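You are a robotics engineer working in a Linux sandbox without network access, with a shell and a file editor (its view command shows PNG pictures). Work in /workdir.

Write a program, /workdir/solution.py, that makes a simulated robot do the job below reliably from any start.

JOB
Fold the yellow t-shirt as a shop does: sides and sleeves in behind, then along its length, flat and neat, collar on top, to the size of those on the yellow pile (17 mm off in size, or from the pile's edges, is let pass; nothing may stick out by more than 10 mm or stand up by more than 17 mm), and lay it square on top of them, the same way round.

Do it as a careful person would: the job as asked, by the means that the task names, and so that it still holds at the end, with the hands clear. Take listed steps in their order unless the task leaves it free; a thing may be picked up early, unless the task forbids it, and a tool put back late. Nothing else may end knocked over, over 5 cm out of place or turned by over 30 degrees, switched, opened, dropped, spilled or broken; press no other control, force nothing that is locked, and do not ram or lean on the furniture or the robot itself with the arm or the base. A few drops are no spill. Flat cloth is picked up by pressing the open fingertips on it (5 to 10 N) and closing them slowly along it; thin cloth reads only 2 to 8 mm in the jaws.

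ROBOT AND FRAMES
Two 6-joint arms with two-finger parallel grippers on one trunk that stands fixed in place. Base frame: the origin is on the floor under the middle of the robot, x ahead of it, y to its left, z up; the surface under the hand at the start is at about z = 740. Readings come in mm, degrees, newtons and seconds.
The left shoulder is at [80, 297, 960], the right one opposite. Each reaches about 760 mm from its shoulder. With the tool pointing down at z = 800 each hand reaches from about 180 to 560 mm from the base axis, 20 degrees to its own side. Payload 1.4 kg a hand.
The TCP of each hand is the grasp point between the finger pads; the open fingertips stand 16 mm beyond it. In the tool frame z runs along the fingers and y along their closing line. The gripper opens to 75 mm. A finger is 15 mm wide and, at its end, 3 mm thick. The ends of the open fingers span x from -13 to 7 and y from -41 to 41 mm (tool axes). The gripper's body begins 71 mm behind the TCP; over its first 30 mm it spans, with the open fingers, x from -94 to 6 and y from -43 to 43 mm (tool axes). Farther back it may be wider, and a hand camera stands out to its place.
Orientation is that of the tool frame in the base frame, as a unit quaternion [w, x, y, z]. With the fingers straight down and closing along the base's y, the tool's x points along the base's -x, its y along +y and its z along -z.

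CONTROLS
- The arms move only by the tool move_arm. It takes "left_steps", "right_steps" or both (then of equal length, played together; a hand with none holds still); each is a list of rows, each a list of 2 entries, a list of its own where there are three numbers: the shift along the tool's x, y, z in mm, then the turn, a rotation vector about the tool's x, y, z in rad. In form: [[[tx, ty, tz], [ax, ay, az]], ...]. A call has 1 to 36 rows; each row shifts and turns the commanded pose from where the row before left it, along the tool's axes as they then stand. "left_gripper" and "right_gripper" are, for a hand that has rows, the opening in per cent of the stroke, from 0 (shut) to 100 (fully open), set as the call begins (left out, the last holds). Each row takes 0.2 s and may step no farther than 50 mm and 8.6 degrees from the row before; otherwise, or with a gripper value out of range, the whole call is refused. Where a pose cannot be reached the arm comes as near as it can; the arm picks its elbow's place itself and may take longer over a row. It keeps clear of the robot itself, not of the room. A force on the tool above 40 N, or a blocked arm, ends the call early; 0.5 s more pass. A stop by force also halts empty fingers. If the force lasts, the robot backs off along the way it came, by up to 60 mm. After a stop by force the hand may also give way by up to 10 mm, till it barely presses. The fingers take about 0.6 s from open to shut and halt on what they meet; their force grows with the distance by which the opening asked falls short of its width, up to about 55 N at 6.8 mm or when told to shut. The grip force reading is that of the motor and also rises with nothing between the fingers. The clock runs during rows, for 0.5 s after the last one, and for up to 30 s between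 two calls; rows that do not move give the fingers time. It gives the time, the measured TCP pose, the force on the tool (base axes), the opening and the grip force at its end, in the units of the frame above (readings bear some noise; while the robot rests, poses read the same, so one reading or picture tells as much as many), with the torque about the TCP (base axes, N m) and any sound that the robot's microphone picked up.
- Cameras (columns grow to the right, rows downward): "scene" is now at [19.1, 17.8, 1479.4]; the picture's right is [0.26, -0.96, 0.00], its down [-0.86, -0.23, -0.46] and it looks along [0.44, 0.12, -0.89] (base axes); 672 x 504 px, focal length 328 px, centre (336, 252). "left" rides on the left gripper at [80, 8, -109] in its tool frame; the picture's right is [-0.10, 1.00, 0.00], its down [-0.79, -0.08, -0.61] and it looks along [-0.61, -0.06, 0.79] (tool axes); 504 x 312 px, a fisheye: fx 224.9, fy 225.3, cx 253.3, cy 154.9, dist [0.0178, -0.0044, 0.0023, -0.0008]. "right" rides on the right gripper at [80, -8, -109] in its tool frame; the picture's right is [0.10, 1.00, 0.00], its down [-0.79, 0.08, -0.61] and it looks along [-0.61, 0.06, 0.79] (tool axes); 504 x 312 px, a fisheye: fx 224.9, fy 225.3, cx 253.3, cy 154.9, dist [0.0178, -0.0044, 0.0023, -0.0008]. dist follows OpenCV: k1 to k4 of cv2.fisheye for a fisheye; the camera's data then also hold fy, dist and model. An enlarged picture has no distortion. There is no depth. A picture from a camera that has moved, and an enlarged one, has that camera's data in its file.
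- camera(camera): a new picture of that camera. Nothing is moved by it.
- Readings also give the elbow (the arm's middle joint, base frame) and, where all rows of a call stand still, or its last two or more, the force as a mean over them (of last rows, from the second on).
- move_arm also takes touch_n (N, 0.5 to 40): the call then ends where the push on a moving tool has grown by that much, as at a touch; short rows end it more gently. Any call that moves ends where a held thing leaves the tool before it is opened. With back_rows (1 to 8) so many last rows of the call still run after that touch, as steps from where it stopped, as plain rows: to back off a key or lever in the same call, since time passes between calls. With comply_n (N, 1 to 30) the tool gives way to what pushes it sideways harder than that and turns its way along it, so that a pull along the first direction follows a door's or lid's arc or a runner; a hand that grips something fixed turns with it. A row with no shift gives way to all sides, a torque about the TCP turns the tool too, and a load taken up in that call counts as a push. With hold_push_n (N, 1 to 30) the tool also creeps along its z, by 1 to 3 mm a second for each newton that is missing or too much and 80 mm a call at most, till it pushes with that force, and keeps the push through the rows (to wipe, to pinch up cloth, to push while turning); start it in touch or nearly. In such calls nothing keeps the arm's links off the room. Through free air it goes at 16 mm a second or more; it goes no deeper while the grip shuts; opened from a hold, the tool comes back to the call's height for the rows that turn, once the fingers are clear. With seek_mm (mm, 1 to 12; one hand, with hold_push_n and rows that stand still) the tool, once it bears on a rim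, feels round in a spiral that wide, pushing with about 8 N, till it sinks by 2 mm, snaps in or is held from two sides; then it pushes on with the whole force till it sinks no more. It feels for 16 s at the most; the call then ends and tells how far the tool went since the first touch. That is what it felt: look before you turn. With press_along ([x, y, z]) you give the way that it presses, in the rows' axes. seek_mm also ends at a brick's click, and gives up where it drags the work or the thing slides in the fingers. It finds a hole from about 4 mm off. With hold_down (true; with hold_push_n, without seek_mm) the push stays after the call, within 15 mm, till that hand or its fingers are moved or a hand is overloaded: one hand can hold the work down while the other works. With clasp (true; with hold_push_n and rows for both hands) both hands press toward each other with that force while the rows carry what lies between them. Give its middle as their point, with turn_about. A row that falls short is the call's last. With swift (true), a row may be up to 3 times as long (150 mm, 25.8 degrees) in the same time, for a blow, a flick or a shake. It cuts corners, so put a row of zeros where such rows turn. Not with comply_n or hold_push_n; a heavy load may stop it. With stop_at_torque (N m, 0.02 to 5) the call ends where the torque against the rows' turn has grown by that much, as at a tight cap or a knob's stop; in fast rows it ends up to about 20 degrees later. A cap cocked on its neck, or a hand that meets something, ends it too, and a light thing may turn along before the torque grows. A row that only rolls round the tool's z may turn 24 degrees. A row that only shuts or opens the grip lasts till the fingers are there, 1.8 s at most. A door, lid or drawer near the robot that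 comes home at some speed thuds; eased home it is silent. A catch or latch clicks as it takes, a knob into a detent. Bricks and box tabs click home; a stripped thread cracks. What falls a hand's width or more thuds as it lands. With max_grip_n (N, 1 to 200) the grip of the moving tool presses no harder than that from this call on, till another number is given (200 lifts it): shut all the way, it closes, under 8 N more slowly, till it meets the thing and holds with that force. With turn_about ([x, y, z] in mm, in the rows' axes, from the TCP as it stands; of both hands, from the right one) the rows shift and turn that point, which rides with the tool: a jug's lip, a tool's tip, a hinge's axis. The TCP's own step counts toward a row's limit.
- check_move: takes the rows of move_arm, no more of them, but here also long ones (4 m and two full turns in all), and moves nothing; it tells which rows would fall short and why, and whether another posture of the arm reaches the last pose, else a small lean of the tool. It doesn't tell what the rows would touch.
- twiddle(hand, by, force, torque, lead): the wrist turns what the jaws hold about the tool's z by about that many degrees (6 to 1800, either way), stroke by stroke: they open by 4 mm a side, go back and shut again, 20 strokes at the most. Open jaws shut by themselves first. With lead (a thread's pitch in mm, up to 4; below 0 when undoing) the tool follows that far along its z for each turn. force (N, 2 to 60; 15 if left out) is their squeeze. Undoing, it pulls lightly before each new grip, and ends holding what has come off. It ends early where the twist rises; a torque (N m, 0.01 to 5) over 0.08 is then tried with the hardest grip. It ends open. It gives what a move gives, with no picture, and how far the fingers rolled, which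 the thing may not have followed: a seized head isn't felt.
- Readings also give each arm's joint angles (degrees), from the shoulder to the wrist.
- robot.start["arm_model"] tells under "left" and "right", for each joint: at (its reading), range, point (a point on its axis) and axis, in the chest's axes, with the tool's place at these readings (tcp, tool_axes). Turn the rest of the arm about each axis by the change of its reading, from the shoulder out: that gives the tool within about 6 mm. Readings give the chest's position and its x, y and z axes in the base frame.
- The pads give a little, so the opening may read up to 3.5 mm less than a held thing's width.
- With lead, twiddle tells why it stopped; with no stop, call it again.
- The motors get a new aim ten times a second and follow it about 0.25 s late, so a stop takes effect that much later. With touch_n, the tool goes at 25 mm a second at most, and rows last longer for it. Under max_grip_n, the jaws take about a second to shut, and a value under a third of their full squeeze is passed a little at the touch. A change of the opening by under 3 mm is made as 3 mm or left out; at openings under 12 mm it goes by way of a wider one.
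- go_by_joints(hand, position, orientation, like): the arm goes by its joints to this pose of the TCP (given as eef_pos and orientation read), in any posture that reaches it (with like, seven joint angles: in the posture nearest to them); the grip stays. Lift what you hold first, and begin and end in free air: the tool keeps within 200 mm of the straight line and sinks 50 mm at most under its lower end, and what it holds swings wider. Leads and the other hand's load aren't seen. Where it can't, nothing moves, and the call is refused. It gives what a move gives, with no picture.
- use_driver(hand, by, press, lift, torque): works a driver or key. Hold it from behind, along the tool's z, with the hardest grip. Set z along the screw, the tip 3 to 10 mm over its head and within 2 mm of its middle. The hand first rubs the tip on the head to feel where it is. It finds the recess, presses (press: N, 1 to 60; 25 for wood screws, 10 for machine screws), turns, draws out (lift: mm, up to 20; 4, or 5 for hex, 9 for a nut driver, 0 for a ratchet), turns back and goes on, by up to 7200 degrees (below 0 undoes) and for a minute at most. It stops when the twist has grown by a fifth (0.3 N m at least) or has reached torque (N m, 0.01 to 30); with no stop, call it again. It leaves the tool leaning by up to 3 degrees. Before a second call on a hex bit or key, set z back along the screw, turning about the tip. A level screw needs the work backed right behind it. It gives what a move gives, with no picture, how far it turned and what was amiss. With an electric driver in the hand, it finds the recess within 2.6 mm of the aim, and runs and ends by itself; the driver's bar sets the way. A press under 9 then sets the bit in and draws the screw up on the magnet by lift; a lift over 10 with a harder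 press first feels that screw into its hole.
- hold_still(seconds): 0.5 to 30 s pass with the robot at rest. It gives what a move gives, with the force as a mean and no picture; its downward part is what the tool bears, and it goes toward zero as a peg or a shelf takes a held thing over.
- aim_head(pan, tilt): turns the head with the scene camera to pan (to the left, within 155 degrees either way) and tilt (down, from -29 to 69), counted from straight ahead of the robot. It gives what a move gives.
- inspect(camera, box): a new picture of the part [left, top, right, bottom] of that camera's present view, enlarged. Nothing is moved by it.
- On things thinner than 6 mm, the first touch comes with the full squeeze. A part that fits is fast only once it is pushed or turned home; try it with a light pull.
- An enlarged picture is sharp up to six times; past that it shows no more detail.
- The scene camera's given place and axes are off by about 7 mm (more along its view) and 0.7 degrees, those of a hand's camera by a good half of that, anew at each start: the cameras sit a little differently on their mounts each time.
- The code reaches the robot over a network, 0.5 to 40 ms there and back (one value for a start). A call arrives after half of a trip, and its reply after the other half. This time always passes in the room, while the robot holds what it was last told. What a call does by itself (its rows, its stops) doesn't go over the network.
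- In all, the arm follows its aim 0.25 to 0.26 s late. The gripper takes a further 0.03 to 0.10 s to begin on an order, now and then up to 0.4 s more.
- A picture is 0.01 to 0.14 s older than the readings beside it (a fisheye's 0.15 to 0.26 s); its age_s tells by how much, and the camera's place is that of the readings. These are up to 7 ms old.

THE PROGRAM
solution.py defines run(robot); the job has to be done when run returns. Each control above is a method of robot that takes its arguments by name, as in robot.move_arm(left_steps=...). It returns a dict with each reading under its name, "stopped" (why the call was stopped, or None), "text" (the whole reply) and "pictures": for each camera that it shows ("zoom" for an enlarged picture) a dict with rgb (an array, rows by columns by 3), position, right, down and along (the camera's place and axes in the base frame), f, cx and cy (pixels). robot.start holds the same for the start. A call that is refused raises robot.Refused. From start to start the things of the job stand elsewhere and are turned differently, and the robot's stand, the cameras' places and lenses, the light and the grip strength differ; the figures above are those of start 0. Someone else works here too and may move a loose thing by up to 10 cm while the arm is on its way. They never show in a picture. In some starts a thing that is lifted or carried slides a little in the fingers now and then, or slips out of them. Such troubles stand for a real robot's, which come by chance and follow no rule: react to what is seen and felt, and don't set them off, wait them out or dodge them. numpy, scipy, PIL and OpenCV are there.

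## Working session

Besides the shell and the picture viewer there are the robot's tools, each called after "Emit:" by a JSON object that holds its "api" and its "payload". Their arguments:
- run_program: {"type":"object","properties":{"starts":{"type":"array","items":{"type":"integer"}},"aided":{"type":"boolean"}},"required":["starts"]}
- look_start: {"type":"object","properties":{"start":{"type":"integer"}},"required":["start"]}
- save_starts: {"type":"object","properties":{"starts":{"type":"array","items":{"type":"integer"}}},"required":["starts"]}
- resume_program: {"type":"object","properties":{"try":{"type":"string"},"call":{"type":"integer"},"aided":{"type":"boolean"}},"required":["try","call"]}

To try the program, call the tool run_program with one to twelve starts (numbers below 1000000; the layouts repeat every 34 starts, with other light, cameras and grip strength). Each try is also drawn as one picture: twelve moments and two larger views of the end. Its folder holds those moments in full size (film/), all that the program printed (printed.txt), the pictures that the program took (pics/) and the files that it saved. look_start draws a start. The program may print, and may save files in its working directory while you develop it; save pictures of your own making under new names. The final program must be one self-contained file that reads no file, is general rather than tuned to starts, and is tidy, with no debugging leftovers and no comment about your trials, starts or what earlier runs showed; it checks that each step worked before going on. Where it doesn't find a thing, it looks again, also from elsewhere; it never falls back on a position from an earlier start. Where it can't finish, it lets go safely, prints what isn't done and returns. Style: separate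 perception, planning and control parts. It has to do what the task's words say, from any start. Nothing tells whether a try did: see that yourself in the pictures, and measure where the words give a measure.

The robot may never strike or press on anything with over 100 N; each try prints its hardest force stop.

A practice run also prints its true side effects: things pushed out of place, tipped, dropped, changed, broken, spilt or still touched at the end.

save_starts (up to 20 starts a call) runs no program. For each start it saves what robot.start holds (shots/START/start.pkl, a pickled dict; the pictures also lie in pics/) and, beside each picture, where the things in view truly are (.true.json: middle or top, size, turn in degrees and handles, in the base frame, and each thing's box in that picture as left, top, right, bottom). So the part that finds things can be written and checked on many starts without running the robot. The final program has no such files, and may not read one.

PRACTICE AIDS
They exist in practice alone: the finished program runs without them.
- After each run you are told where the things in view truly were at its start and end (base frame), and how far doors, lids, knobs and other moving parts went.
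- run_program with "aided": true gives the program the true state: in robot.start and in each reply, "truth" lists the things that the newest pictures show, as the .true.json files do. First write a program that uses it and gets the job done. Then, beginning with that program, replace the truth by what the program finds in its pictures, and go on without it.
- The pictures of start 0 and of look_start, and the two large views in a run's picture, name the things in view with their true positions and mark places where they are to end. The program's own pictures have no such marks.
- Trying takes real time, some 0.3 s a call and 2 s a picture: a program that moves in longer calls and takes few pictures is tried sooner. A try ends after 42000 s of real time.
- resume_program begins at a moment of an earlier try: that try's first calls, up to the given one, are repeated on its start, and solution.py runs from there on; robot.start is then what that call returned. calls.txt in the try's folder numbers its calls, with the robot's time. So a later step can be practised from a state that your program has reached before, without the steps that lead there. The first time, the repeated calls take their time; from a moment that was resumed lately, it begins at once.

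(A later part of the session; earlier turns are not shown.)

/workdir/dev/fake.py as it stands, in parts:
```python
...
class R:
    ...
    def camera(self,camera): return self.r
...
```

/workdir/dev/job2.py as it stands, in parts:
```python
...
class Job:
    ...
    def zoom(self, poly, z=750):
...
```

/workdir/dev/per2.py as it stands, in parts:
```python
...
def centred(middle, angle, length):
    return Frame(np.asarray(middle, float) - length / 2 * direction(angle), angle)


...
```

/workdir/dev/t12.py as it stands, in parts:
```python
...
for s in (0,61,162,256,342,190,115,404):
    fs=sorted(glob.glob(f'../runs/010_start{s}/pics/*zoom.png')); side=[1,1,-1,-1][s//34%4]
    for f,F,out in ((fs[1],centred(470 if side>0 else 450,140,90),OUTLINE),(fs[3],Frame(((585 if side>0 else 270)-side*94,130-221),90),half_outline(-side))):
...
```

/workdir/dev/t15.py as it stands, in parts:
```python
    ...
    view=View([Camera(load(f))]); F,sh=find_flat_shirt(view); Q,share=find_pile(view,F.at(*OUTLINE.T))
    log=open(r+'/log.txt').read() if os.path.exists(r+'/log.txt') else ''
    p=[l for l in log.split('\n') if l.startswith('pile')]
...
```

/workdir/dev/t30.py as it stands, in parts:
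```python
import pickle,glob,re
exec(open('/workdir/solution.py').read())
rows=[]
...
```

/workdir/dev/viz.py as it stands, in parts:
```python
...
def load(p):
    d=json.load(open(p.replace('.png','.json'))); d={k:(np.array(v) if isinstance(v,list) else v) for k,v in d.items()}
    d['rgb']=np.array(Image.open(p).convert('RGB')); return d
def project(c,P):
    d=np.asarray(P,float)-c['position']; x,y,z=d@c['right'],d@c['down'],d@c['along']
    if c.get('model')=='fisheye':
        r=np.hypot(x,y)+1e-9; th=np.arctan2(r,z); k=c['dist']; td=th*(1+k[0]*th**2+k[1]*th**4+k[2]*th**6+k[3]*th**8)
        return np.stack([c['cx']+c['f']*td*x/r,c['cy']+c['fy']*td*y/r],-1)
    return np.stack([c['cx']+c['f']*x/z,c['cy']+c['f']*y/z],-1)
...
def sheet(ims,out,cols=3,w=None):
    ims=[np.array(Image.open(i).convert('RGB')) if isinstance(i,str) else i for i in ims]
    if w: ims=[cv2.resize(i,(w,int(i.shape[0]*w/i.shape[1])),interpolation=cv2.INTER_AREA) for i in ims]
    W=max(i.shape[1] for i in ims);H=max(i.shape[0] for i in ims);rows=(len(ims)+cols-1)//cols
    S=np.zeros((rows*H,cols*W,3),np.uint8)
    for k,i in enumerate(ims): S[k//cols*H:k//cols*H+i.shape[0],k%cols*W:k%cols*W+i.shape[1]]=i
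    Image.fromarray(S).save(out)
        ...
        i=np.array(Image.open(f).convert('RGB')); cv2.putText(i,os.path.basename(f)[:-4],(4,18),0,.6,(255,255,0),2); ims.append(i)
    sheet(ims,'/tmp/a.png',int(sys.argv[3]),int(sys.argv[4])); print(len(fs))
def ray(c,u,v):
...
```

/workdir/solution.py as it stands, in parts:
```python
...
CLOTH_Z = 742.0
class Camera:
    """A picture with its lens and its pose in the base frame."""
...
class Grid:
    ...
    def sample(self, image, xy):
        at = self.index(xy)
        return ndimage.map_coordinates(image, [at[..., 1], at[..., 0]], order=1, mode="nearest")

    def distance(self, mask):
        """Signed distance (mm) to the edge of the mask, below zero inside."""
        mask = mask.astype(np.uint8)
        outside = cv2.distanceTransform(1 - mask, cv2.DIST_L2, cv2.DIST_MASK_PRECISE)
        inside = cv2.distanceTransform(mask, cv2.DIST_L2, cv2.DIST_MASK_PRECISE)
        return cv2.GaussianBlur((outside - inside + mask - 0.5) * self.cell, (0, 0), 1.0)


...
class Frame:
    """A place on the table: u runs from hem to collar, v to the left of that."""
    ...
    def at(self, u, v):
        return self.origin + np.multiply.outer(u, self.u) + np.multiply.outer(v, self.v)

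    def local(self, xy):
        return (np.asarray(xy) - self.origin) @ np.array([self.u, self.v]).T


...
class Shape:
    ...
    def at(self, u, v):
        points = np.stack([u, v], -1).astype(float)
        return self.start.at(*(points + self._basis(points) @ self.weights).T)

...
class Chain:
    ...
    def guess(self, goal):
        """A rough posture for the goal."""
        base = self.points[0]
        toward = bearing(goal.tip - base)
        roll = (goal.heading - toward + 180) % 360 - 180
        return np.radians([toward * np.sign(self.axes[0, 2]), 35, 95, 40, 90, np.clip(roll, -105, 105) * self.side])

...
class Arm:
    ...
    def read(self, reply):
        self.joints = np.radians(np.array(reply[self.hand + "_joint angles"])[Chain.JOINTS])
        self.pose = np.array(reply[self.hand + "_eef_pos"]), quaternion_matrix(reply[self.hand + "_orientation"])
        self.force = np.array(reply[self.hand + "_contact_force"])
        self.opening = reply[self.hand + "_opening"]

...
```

```bash
cd /workdir/dev; cat per.py per2.py
```

```text
# ---------------------------------------------------------------- perception

TABLE_Z = 740.0
CLOTH_Z = 742.0


class Camera:
    """A picture with its lens and its pose in the base frame."""

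    def __init__(self, picture):
        self.rgb = picture["rgb"]
        self.position = np.array(picture["position"], float)
        axes = np.array([picture["right"], picture["down"], picture["along"]], float).T
        self.axes = Rot.from_matrix(axes).as_matrix()
        self.focal = np.array([picture["f"], picture.get("fy", picture["f"])], float)
        self.centre = np.array([picture["cx"], picture["cy"]], float) - 0.5
        self.dist = np.array(picture["dist"]) if picture.get("model") == "fisheye" else None

    def moved(self, change, pivot=None):
        """The camera shifted by change[:3] (mm) and turned by change[3:] (rad) about the pivot."""
        other = copy.copy(self)
        turn = Rot.from_rotvec(change[3:]).as_matrix()
        pivot = self.position if pivot is None else pivot
        other.position = pivot + turn @ (self.position - pivot) + change[:3]
        other.axes = turn @ self.axes
        return other

    def _bend(self, angle):
        return 1 + sum(k * angle ** (2 * i + 2) for i, k in enumerate(self.dist))

    def project(self, points):
        local = (np.asarray(points, float) - self.position) @ self.axes
        if self.dist is None:
            return self.centre + self.focal * local[..., :2] / local[..., 2:]
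        radius = np.linalg.norm(local[..., :2], axis=-1, keepdims=True) + 1e-9
        angle = np.arctan2(radius, local[..., 2:])
        return self.centre + self.focal * local[..., :2] / radius * angle * self._bend(angle)

    def local_rays(self, pixels):
        flat = (np.asarray(pixels, float) - self.centre) / self.focal
        if self.dist is None:
            rays = np.concatenate([flat, np.ones_like(flat[..., :1])], -1)
            return rays / np.linalg.norm(rays, axis=-1, keepdims=True)
        radius = np.linalg.norm(flat, axis=-1, keepdims=True) + 1e-9
        angle = radius
        for _ in range(5):
            angle = radius / self._bend(angle)
        return np.concatenate([flat / radius * np.sin(angle), np.cos(angle)], -1)

    def hit(self, local_rays, z):
        """Where rays meet the level plane at height z."""
        rays = local_rays @ self.axes.T
        return self.position[:2] + rays[..., :2] * (z - self.position[2]) / np.minimum(rays[..., 2:], -0.02)


def yellowness(rgb):
    """Green against blue with the tone curve undone, so that sun and shade read alike."""
    level = cv2.GaussianBlur(rgb.astype(np.float32), (0, 0), 0.8)
    light = np.log((level + 6) / (268 - level))
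    return light[..., 1] - light[..., 2]


class Grid:
    """A view from above: rows run against x, columns against y."""

    def __init__(self, x_range=(60, 960), y_range=(-760, 700), cell=1.5):
        self.x1, self.y1, self.cell = x_range[1], y_range[1], cell
        self.xy = np.stack(np.meshgrid(np.arange(x_range[1], x_range[0], -cell),
                                       np.arange(y_range[1], y_range[0], -cell), indexing="ij"), -1)

    def index(self, xy):
        """(column, row) of base-frame points."""
        xy = np.asarray(xy, float)
        return np.stack([self.y1 - xy[..., 1], self.x1 - xy[..., 0]], -1) / self.cell

    def point(self, index):
        index = np.asarray(index, float) * self.cell
        return np.stack([self.x1 - index[..., 1], self.y1 - index[..., 0]], -1)

    def render(self, camera, image, z):
        pixels = camera.project(np.dstack([self.xy, np.full(self.xy.shape[:2], z)])).astype(np.float32)
        return cv2.remap(image, pixels[..., 0], pixels[..., 1], cv2.INTER_LINEAR)

    def fill(self, polygon):
        mask = np.zeros(self.xy.shape[:2], np.uint8)
        cv2.fillPoly(mask, [np.round(self.index(polygon) * 16).astype(np.int32)], 1, shift=4)
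        return mask

    def sample(self, image, xy):
        at = self.index(xy)
        return ndimage.map_coordinates(image, [at[..., 1], at[..., 0]], order=1, mode="nearest")

    def distance(self, mask):
        """Signed distance (mm) to the edge of the mask, below zero inside."""
        mask = mask.astype(np.uint8)
        outside = cv2.distanceTransform(1 - mask, cv2.DIST_L2, cv2.DIST_MASK_PRECISE)
        inside = cv2.distanceTransform(mask, cv2.DIST_L2, cv2.DIST_MASK_PRECISE)
        return cv2.GaussianBlur((outside - inside + mask - 0.5) * self.cell, (0, 0), 1.0)


def direction(degrees):
    return np.array([np.cos(np.radians(degrees)), np.sin(np.radians(degrees))])


def bearing(way):
    return float(np.degrees(np.arctan2(way[1], way[0])))


class Frame:
    """A place on the table: u runs from hem to collar, v to the left of that."""

    def __init__(self, origin, angle):
        self.origin, self.angle = np.array(origin, float), float(angle)
        self.u, self.v = direction(angle), direction(angle + 90)

    def at(self, u, v):
        return self.origin + np.multiply.outer(u, self.u) + np.multiply.outer(v, self.v)

    def local(self, xy):
        return (np.asarray(xy) - self.origin) @ np.array([self.u, self.v]).T


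# Half the outline of the flat shirt, (u, v) in mm from the middle of the hem.
HALF_OUTLINE = np.array([(0, 164.5), (259, 165), (261, 169), (251, 195), (252, 204), (330, 256), (339, 255),
                         (363, 216), (388, 170), (406, 127), (430, 65), (442, 53), (433, 42), (428, 22), (427, 0)])
OUTLINE = np.vstack([HALF_OUTLINE, HALF_OUTLINE[-2::-1] * (1, -1)])


def cloth_level(yellow, where):
    """The yellowness half way between the table's and the cloth's."""
    values = yellow[where]
    level = 0.8
    for _ in range(3):
        if (values > level).sum() < 50 or (values < level).sum() < 50:
            break
        level = (np.median(values[values > level]) + np.median(values[values < level])) / 2
    return float(np.clip(level, 0.55, 1.15))


def edge_rays(camera):
    """Rays (camera axes) to the places where cloth meets table, leaving out the dark robot."""
    yellow = yellowness(camera.rgb)
    bright = cv2.GaussianBlur(camera.rgb.max(2).astype(np.float32), (0, 0), 0.8)
    level = cloth_level(yellow, bright > 70)
    cloth = yellow > level
    if not (cloth & (bright > 70)).any():
        return np.zeros((0, 3))
    dark = bright < 0.5 * np.percentile(bright[cloth & (bright > 70)], 25)
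    usable = ~ndimage.binary_dilation(dark, iterations=4)
    pixels = []
    for axis, (a, b) in enumerate(((np.s_[:, :-1], np.s_[:, 1:]), (np.s_[:-1], np.s_[1:]))):
        rows, columns = np.nonzero((cloth[a] != cloth[b]) & usable[a])
        found = np.c_[columns, rows].astype(float)
        first, second = yellow[a][rows, columns], yellow[b][rows, columns]
        found[:, axis] += (level - first) / (second - first)
        pixels.append(found)
    return camera.local_rays(np.vstack(pixels))


def register(camera, grid, field, prior, pivot=None, z=CLOTH_Z):
    """Move the camera till the cloth edges that it sees lie on those of the distance field.

    Returns the move, its covariance, and the share and number of edge points that then agree.
    """
    rays = edge_rays(camera)
    rays = rays[(rays @ camera.axes.T)[:, 2] < -0.15]
    rays = rays[np.abs(grid.sample(field, camera.hit(rays, z))) < 80]
    rays = rays[::max(1, len(rays) // 500)]
    change = np.zeros(6)
    if len(rays) < 30:
        return change, prior, 0.0, 0
    steps = np.diag([0.3] * 3 + [0.001] * 3)
    belief = np.linalg.inv(prior)
    for width in (40, 30, 20, 14, 10, 7, 5, 4, 3, 2.5, 2, 2, 2):
        gap = grid.sample(field, camera.moved(change, pivot).hit(rays, z))
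        slope = np.array([(grid.sample(field, camera.moved(change + s, pivot).hit(rays, z)) - gap) / s.sum()
                          for s in steps]).T
        noise = np.maximum(np.linalg.norm(slope[:, 3:], axis=1) / camera.focal[0], 1.0)
        weight = 1 / (1 + (gap / noise / width) ** 2) ** 2 / noise ** 2 / (4 * width ** 2)
        normal = slope.T @ (weight[:, None] * slope) + belief
        change -= np.linalg.solve(normal, slope.T @ (weight * gap) + belief @ change)
    agree = np.abs(gap) < 2.5 * noise
    return change, np.linalg.inv(normal), float(agree.mean()), int(agree.sum())


def fingertip_pixel(camera, expected):
    """The point of the dark finger near the expected pixel, or None where it doesn't stand out."""
    column, row = np.round(expected).astype(int)
    left, top = column - 24, row - 24
    window = cv2.GaussianBlur(camera.rgb.max(2).astype(np.float32), (0, 0), 0.7)[top:top + 60, left:left + 49]
    finger, ground = np.percentile(window[-15:], 10), np.percentile(window[:8], 10)
    if ground < 1.7 * finger + 10:
        return None
    labels, count = ndimage.label(window < (finger + ground) / 2)
    if not labels[-1].any():
        return None
    rows, columns = np.nonzero(labels == np.bincount(labels[-1])[1:].argmax() + 1)
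    point = rows <= rows.min() + 2
    if rows.min() < 3 or point.sum() > 24:
        return None
    return np.array([columns[point].mean() + left, rows.min() + top])


class View:
    """What the scene camera shows of the table, seen from above."""

    def __init__(self, cameras, z=CLOTH_Z):
        self.grid, self.cameras = Grid(), cameras
        self.cloth = self.mask(z)

    def image(self, make, z):
        """One top view from all pictures; later, closer ones lie over earlier ones."""
        merged = None
        for camera in self.cameras:
            layer = self.grid.render(camera, make(camera.rgb), z)
            seen = self.grid.render(camera, np.ones(camera.rgb.shape[:2], np.float32), z) > 0.999
            if merged is None:
                merged = layer
            merged[seen] = layer[seen]
        return merged

    def mask(self, z):
        """Yellow cloth, as if all of it lay at height z."""
        yellow = self.image(yellowness, z)
        colour = cv2.GaussianBlur(self.image(lambda rgb: rgb.astype(np.float32), z), (0, 0), 2)
        lit = colour.max(2) > 45
        mask = (yellow > cloth_level(yellow, lit)) & lit & (colour[..., 1] > 0.56 * colour[..., 0])
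        return ndimage.binary_fill_holes(ndimage.binary_opening(mask, iterations=2))

    def blob(self, near, z=None):
        """The patch of cloth that covers most of the given polygon, or None."""
        labels, _ = ndimage.label(self.cloth if z is None else self.mask(z))
        counts = np.bincount(labels[self.grid.fill(near) > 0], minlength=2)[1:]
        return labels == counts.argmax() + 1 if counts.max() > 500 else None

    def contour(self, mask):
        contours, _ = cv2.findContours(mask.astype(np.uint8), cv2.RETR_EXTERNAL, cv2.CHAIN_APPROX_NONE)
        return self.grid.point(max(contours, key=len)[:, 0])


def find_flat_shirt(view):
    """The frame of the spread-out shirt and the share of its outline that is seen, by template search."""
    grid, step = view.grid, 4
    coarse = cv2.resize(view.cloth.astype(np.float32), None, fx=1 / step, fy=1 / step, interpolation=cv2.INTER_AREA)
    size = 60
    coarse = cv2.copyMakeBorder(coarse, size, size, size, size, cv2.BORDER_CONSTANT) - 0.5
    best = (-np.inf,)
    for angle in range(-180, 180, 4):
        shape = Frame((0, 0), angle).at(OUTLINE[:, 0] - 220, OUTLINE[:, 1])
        body = np.zeros((2 * size + 1, 2 * size + 1), np.uint8)
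        cv2.fillPoly(body, [np.round(size - shape[:, ::-1] / (grid.cell * step)).astype(np.int32)], 1)
        rim = cv2.dilate(body, np.ones((7, 7), np.uint8)) - body
        _, score, _, place = cv2.minMaxLoc(cv2.matchTemplate(coarse, body - rim.astype(np.float32), cv2.TM_CCORR))
        best = max(best, (score, angle, place))
    _, angle, place = best
    middle = grid.point((np.array(place) + 0.5) * step)
    return fit_outline(view, Frame(middle - 220 * direction(angle), angle), OUTLINE)


def fit_outline(view, frame, outline, mask=None):
    """Shift and turn the frame till the outline lies on the cloth's edge; also gives the share that does."""
    field = view.grid.distance(view.cloth if mask is None else mask)
    points = along_outline(outline, 5)

    def gaps(x):
        return view.grid.sample(field, Frame(x[:2], x[2]).at(*points.T))

    x = np.r_[frame.origin, frame.angle]
    for width in (12, 4):
        x = least_squares(gaps, x, loss="cauchy", f_scale=width, x_scale=[1, 1, 0.2], diff_step=None).x
    return Frame(x[:2], x[2]), float((np.abs(gaps(x)) < 8).mean())


def patch(view, mask, frame, u_range=(-60, 520), v_range=(-300, 300)):
    """The mask resampled in the frame's own axes, a millimetre a cell, with the u and v of its rows and columns."""
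    u, v = np.arange(*u_range, dtype=float), np.arange(*v_range, dtype=float)
    return view.grid.sample(mask.astype(np.float32), frame.at(*np.meshgrid(u, v, indexing="ij"))) > 0.5, u, v


def side_edge(view, mask, frame, side, u_range):
    """u and v along the cloth's left (side 1) or right (side -1) edge."""
    cells, u, v = patch(view, mask, frame, u_range)
    rows = cells.any(1)
    return u[rows], side * np.where(cells[rows], side * v, -np.inf).max(1)


def end_edge(view, mask, frame, end, v_range):
    """v and u along the cloth's collar-side (end 1) or hem-side (end -1) edge."""
    cells, u, v = patch(view, mask, frame, v_range=v_range)
    columns = cells.any(0)
    return v[columns], end * np.where(cells[:, columns].T, end * u, -np.inf).max(1)


def line_fit(x, y):
    """Slope and offset of a line through the points, little swayed by bumps."""
    fit = np.polyfit(x, y, 1)
    for _ in range(5):
        fit = np.polyfit(x, y, 1, w=1 / np.hypot(1, (y - np.polyval(fit, x)) / 3))
    return fit


def square_up(view, mask, frame, length):
    """The frame moved onto a folded piece: u along its side edges, the origin in the middle of its near end."""
    for _ in range(2):
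        left, right = (line_fit(*side_edge(view, mask, frame, side, (20, length - 45))) for side in (1, -1))
        slope, offset = (left + right) / 2
        frame = Frame(frame.at(0, offset), frame.angle + np.degrees(np.arctan(slope)))
        frame = Frame(frame.at(np.median(end_edge(view, mask, frame, -1, (-70, 70))[1]), 0), frame.angle)
    return frame


def along_outline(outline, spacing):
    return np.vstack([np.linspace(a, b, max(1, int(np.linalg.norm(b - a) / spacing)), endpoint=False)
                      for a, b in zip(outline, np.roll(outline, -1, 0))])


def outward_normals(ring, reach):
    tangent = np.roll(ring, -reach, 0) - np.roll(ring, reach, 0)
    area = (ring[:, 0] * np.roll(ring[:, 1], -1) - ring[:, 1] * np.roll(ring[:, 0], -1)).sum()
    return np.sign(area) * tangent[:, ::-1] * (1, -1) / (np.linalg.norm(tangent, axis=1, keepdims=True) + 1e-9)


class Shape:
    """An outline bent smoothly onto the cloth's edge: tells where each point of the pattern has got to."""

    KNOTS = np.array([(u, v) for u in (0, 110, 220, 330, 440) for v in (-260, -130, 0, 130, 260)], float)
    FREEDOM = np.r_[40, 25, 25, [9] * len(KNOTS)]

    def __init__(self, edge, frame, outline):
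        self.start, self.weights = frame, np.zeros((len(self.FREEDOM), 2))
        points, edge = along_outline(outline, 5), frame.local(edge)
        edge_normals, basis = outward_normals(edge, 4)[::3], self._basis(points)
        edge = edge[::3]
        for width in (30, 30, 20, 20, 14, 10, 10, 7, 7, 5, 5, 4, 4):
            bent = points + basis @ self.weights
            normals = outward_normals(bent, 1)
            ours, theirs = np.c_[bent, width * normals], np.c_[edge, width * edge_normals]
            i = np.r_[np.arange(len(bent)), cKDTree(ours).query(theirs)[1]]
            j = np.r_[cKDTree(theirs).query(ours)[1], np.arange(len(edge))]
            gaps = np.linalg.norm(edge[j] - bent[i], axis=1)
            trust = 1 / (1 + (gaps / width) ** 2) / width
            ways = np.vstack([normals[i], 0.15 * normals[i, ::-1] * (1, -1)]) * np.tile(trust, 2)[:, None]
            rows = (np.tile(basis[i], (2, 1))[:, :, None] * ways[:, None]).reshape(len(ways), -1)
            wanted = (np.tile(edge[j] - points[i], (2, 1)) * ways).sum(1)
            self.weights = np.linalg.solve(rows.T @ rows + 4 * np.eye(rows.shape[1]), rows.T @ wanted).reshape(-1, 2)
        self.share = float((gaps < 8).mean())
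        self.strain = float(np.abs(self.weights[1:]).max())
        middle = self.at(np.array([0.0, 430.0]), np.zeros(2))
        self.frame = Frame(middle[0], frame.angle + bearing(np.diff(frame.local(middle), axis=0)[0]))

    def _basis(self, points):
        bumps = np.exp(-((points[..., None, :] - self.KNOTS) ** 2).sum(-1) / (2 * 110 ** 2))
        return np.concatenate([np.ones_like(points[..., :1]), (points - (220, 0)) / 200, bumps], -1) * self.FREEDOM

    def at(self, u, v):
        points = np.stack([u, v], -1).astype(float)
        return self.start.at(*(points + self._basis(points) @ self.weights).T)

PILE_LENGTH, PILE_WIDTH, PILE_Z = 229.0, 189.0, 773.0
# Half the outline of a folded shirt, (u, v) in mm from the middle of its fold.
HALF_FOLDED = np.array([(0, 0), (1, 50), (9, 85), (25, 91), (200, 91), (204, 88), (213, 62), (221, 50), (214, 38), (210, 0)])
FOLDED = np.vstack([HALF_FOLDED, HALF_FOLDED[-2:0:-1] * (1, -1)])


def centred(middle, angle, length):
    return Frame(np.asarray(middle, float) - length / 2 * direction(angle), angle)


def match_outline(grid, evidence, outline, angles):
    """The frame in which the outline holds most of the evidence and has least of it around."""
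    step, size, middle = 4, 60, outline[:, 0].max() / 2
    coarse = cv2.resize(evidence.astype(np.float32), None, fx=1 / step, fy=1 / step, interpolation=cv2.INTER_AREA)
    coarse = cv2.copyMakeBorder(coarse, size, size, size, size, cv2.BORDER_CONSTANT, value=-0.5)
    best = (-np.inf,)
    for angle in angles:
        shape = Frame((0, 0), angle).at(outline[:, 0] - middle, outline[:, 1])
        body = np.zeros((2 * size + 1, 2 * size + 1), np.uint8)
        cv2.fillPoly(body, [np.round(size - shape[:, ::-1] / (grid.cell * step)).astype(np.int32)], 1)
        rim = cv2.dilate(body, np.ones((7, 7), np.uint8)) - body
        _, score, _, place = cv2.minMaxLoc(cv2.matchTemplate(coarse, body - rim.astype(np.float32), cv2.TM_CCORR))
        best = max(best, (score, angle, place))
    _, angle, place = best
    return centred(grid.point((np.array(place) + 0.5) * step), angle, 2 * middle)


def seen_at(camera, xy, z, plane):
    """Where points at height z appear in a top view that is drawn for the height of the plane."""
    foot, height = camera.position[:2], camera.position[2]
    return foot + (xy - foot) * (height - plane) / (height - z)


def find_pile(view, shirt):
    """The frame of the pile's top shirt and the share of its outline that is seen; the shirt's polygon is left out."""
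    grid, camera, top = view.grid, view.cameras[-1], PILE_Z - 5
    mask = view.mask(top)
    unknown = cv2.dilate(grid.fill(seen_at(camera, shirt, CLOTH_Z, top)), np.ones((9, 9), np.uint8)) > 0
    unknown |= grid.fill(seen_at(camera, PLATE_TOP, PLATE[1, 2], top)) > 0
    frame = match_outline(grid, np.where(unknown, -0.1, mask - 0.5), FOLDED, range(-90, 90, 4))
    field, points = grid.distance(mask & ~unknown), along_outline(FOLDED, 4)
    facing = ((camera.position[:2] - frame.at(*points.T)) * (outward_normals(points, 3) @ [frame.u, frame.v])).sum(1) > 0
    clear = grid.sample(grid.distance(unknown), frame.at(*points.T)) > 20

    def gaps(x):
        edge = Frame(x[:2], x[2]).at(*points.T)
        edge[facing] = seen_at(camera, edge[facing], TABLE_Z + 4, top)
        return (grid.sample(field, edge) * np.where(facing, 0.3, 1.0))[clear]

    x = np.r_[frame.origin, frame.angle]
    for width in (12, 3):
        x = least_squares(gaps, x, loss="cauchy", f_scale=width, x_scale=[1, 1, 0.4]).x
    return Frame(x[:2], x[2]), float((np.abs(gaps(x)) < 6).mean())


PLATE_TOP = np.array([(-120, -415), (163, -415), (163, 415), (-120, 415)], float)
```

```bash
cd /workdir/dev; cat > per3.py <<'E'


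def sample_picture(camera, image, frame, u, v, z):
    """The image as seen from above on the level plane at z: rows along u, columns along v."""
    xy = frame.at(*np.meshgrid(u, v, indexing="ij"))
    pixels = camera.project(np.dstack([xy, np.broadcast_to(z, xy.shape[:2])])).astype(np.float32)
    return cv2.remap(image, pixels[..., 0], pixels[..., 1], cv2.INTER_LINEAR)


def ink(rgb):
    """1 on the print, which is darker and less red than the cloth round it; 0 on cloth, table and robot."""
    level = cv2.GaussianBlur(rgb.astype(np.float32), (0, 0), 1.0)
    light = np.log((level + 6) / (268 - level))
    red, yellow = light[..., 0] - light[..., 1], light[..., 1] - light[..., 2]
    cloth = (yellow > 0.8) & (level[..., 0] > 60)
    if not cloth.any():
        return np.zeros_like(red)
    pale = np.clip((np.median(red[cloth]) - red - 0.15) / 0.3, 0, 1)
    coloured = np.clip((yellow - 0.2 * np.median(yellow[cloth])) / 0.1, 0, 1)
    return pale * coloured * (light[..., 1] < np.percentile(light[..., 1][cloth], 80))


class Print:
    """The print on the folded shirt, by which the shirt is followed where its edges don't stand out."""

    U, V, CELL = (6, 170), (-57, 58), 1.5

    def __init__(self, camera, frame, z):
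        self.template = self._patch(camera, ink(camera.rgb), frame, z, 0)

    def _patch(self, camera, image, frame, z, margin):
        u, v = (np.arange(a - margin, b + margin, self.CELL) for a, b in (self.U, self.V))
        return cv2.GaussianBlur(sample_picture(camera, image, frame, u, v, z), (0, 0), 1.2)

    def find(self, camera, guess, z, reach=45, turn=24):
        """The shirt's frame and how well the print matches there (1 at best)."""
        image, found = ink(camera.rgb), []
        for angle in guess.angle + np.arange(-turn, turn + 1, 1.5):
            frame = centred(guess.at(100, 0), angle, 200)
            scores = cv2.matchTemplate(self._patch(camera, image, frame, z, reach), self.template, cv2.TM_CCOEFF_NORMED)
            _, score, _, (column, row) = cv2.minMaxLoc(np.nan_to_num(scores))
            found.append((score, angle, *frame.at(100 + row * self.CELL - reach, column * self.CELL - reach)))
        found = np.array(found)
        _, angle, x, y = np.average(found, 0, np.exp((found[:, 0] - found[:, 0].max()) / 0.015))
        return centred((x, y), angle, 200), float(found[:, 0].max())


def follow_edges(view, mask, model, guess, reach=45, turn=21):
    """The frame in which most of the model's outline (u, v and outward normal) lies on edges between cloth and table."""
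    grid = view.grid
    bright = cv2.GaussianBlur(view.image(lambda rgb: rgb.max(2).astype(np.float32), CLOTH_Z), (0, 0), 1.0)
    dark = ndimage.binary_dilation(bright < 0.5 * np.percentile(bright[mask], 25), iterations=3) & ~mask
    field = grid.distance(mask)
    points, normals = model[:, :2], model[:, 2:]
    pivot = points.mean(0)

    def place(x):
        frame = Frame((0, 0), guess.angle + x[2])
        return Frame(guess.at(*(pivot + x[:2])) - frame.at(*pivot), frame.angle)

    def gaps(x):
        frame = place(x)
        hidden = grid.sample(dark.astype(np.float32), frame.at(*(points + 5 * normals).T)) > 0.5
        return np.where(hidden, 4.0, grid.sample(field, frame.at(*points.T)))

    starts = [(du, dv, da) for du in (-0.6 * reach, 0, 0.6 * reach) for dv in (-0.6 * reach, 0, 0.6 * reach)
              for da in (-0.5 * turn, 0.5 * turn)]
    fits = [least_squares(gaps, x, loss="cauchy", f_scale=6, x_scale=[1, 1, 0.6], max_nfev=15) for x in
            sorted(starts, key=lambda x: np.minimum(np.abs(gaps(np.array(x))), 25).sum())[:3]]
    x = least_squares(gaps, min(fits, key=lambda fit: fit.cost).x, loss="cauchy", f_scale=2.5, x_scale=[1, 1, 0.6], max_nfev=15).x
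    return place(x), float((np.abs(gaps(x)) < 3.5).mean())
E
./mk.sh per2.py per3.py job2.py job5.py job6.py job7.py p15.py
cat > t32.py <<'E'
exec(open('/workdir/solution.py').read())
import glob,re
from viz import load,sheet
ims=[]
for s in (376,299,150,0,187,336,113,76):
    d=f'/workdir/runs/022_start{s}'; L=open(d+'/log.txt').read()
    m=re.search(r'^5: at \[\s*(\S+)\s+(\S+?)\s*\] (\S+)',L,re.M); K=Frame((float(m[1]),float(m[2])),float(m[3]))
    m=re.findall(r'^PILE \[\s*(\S+)\s+(\S+?)\s*\] (\S+)',L,re.M)[-1]; Q=centred((float(m[0]),float(m[1])),float(m[2]),216)
    cams=[Camera(load(f)) for f in sorted(glob.glob(d+'/pics/*zoom.png'))]; cams=[c for c in cams if c.position[2]>1400]
    n=len(re.findall('^PILE',L,re.M)); k=len(cams)-1-(s//34%2)-(3 if s//34<9 else 2)-n-1
    P=Print(cams[k],K,768); t=time.time()
    for c in cams[-2-(s//34%2):][:2]:
        F,sc=P.find(c,Q,810); print(s,Q.local(F.origin),round(F.angle-Q.angle,1),round(sc,2),round(time.time()-t,2))
    for c in (cams[k],cams[-2-(s//34%2)]): ims.append(cv2.resize(np.uint8(np.dstack([ink(c.rgb)*255]*3)),(330,250)))
sheet(ims,'/tmp/a.png',4)
E
python3 t32.py
```

```text
376 [11.4  7.4] -2.4 0.83 0.1
376 [10.6  8.9] -1.7 0.88 0.19
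299 [7.9 4.1] -8.3 0.88 0.09
299 [4.6 5.8] -1.7 0.93 0.18
150 [10.3 19. ] -17.3 0.69 0.09
150 [7.5 8.1] -3.4 0.7 0.18
0 [4.1 5. ] -0.8 0.95 0.09
0 [4.3 5.6] 1.7 0.97 0.18
187 [ 10.  -30.6] 12.5 0.91 0.09
187 [  8.9 -28.3] 12.5 0.92 0.19
336 [16.  47.8] -21.1 0.8 0.09
336 [15.9 50.1] -19.7 0.79 0.19
113 [  1.4 -85.8] 22.1 0.35 0.1
113 [  1.4 -86.1] 22.4 0.36 0.19
76 [ 12.  -32.2] 16.2 0.79 0.09
76 [ -0.  -29.9] 14.6 0.79 0.18
```

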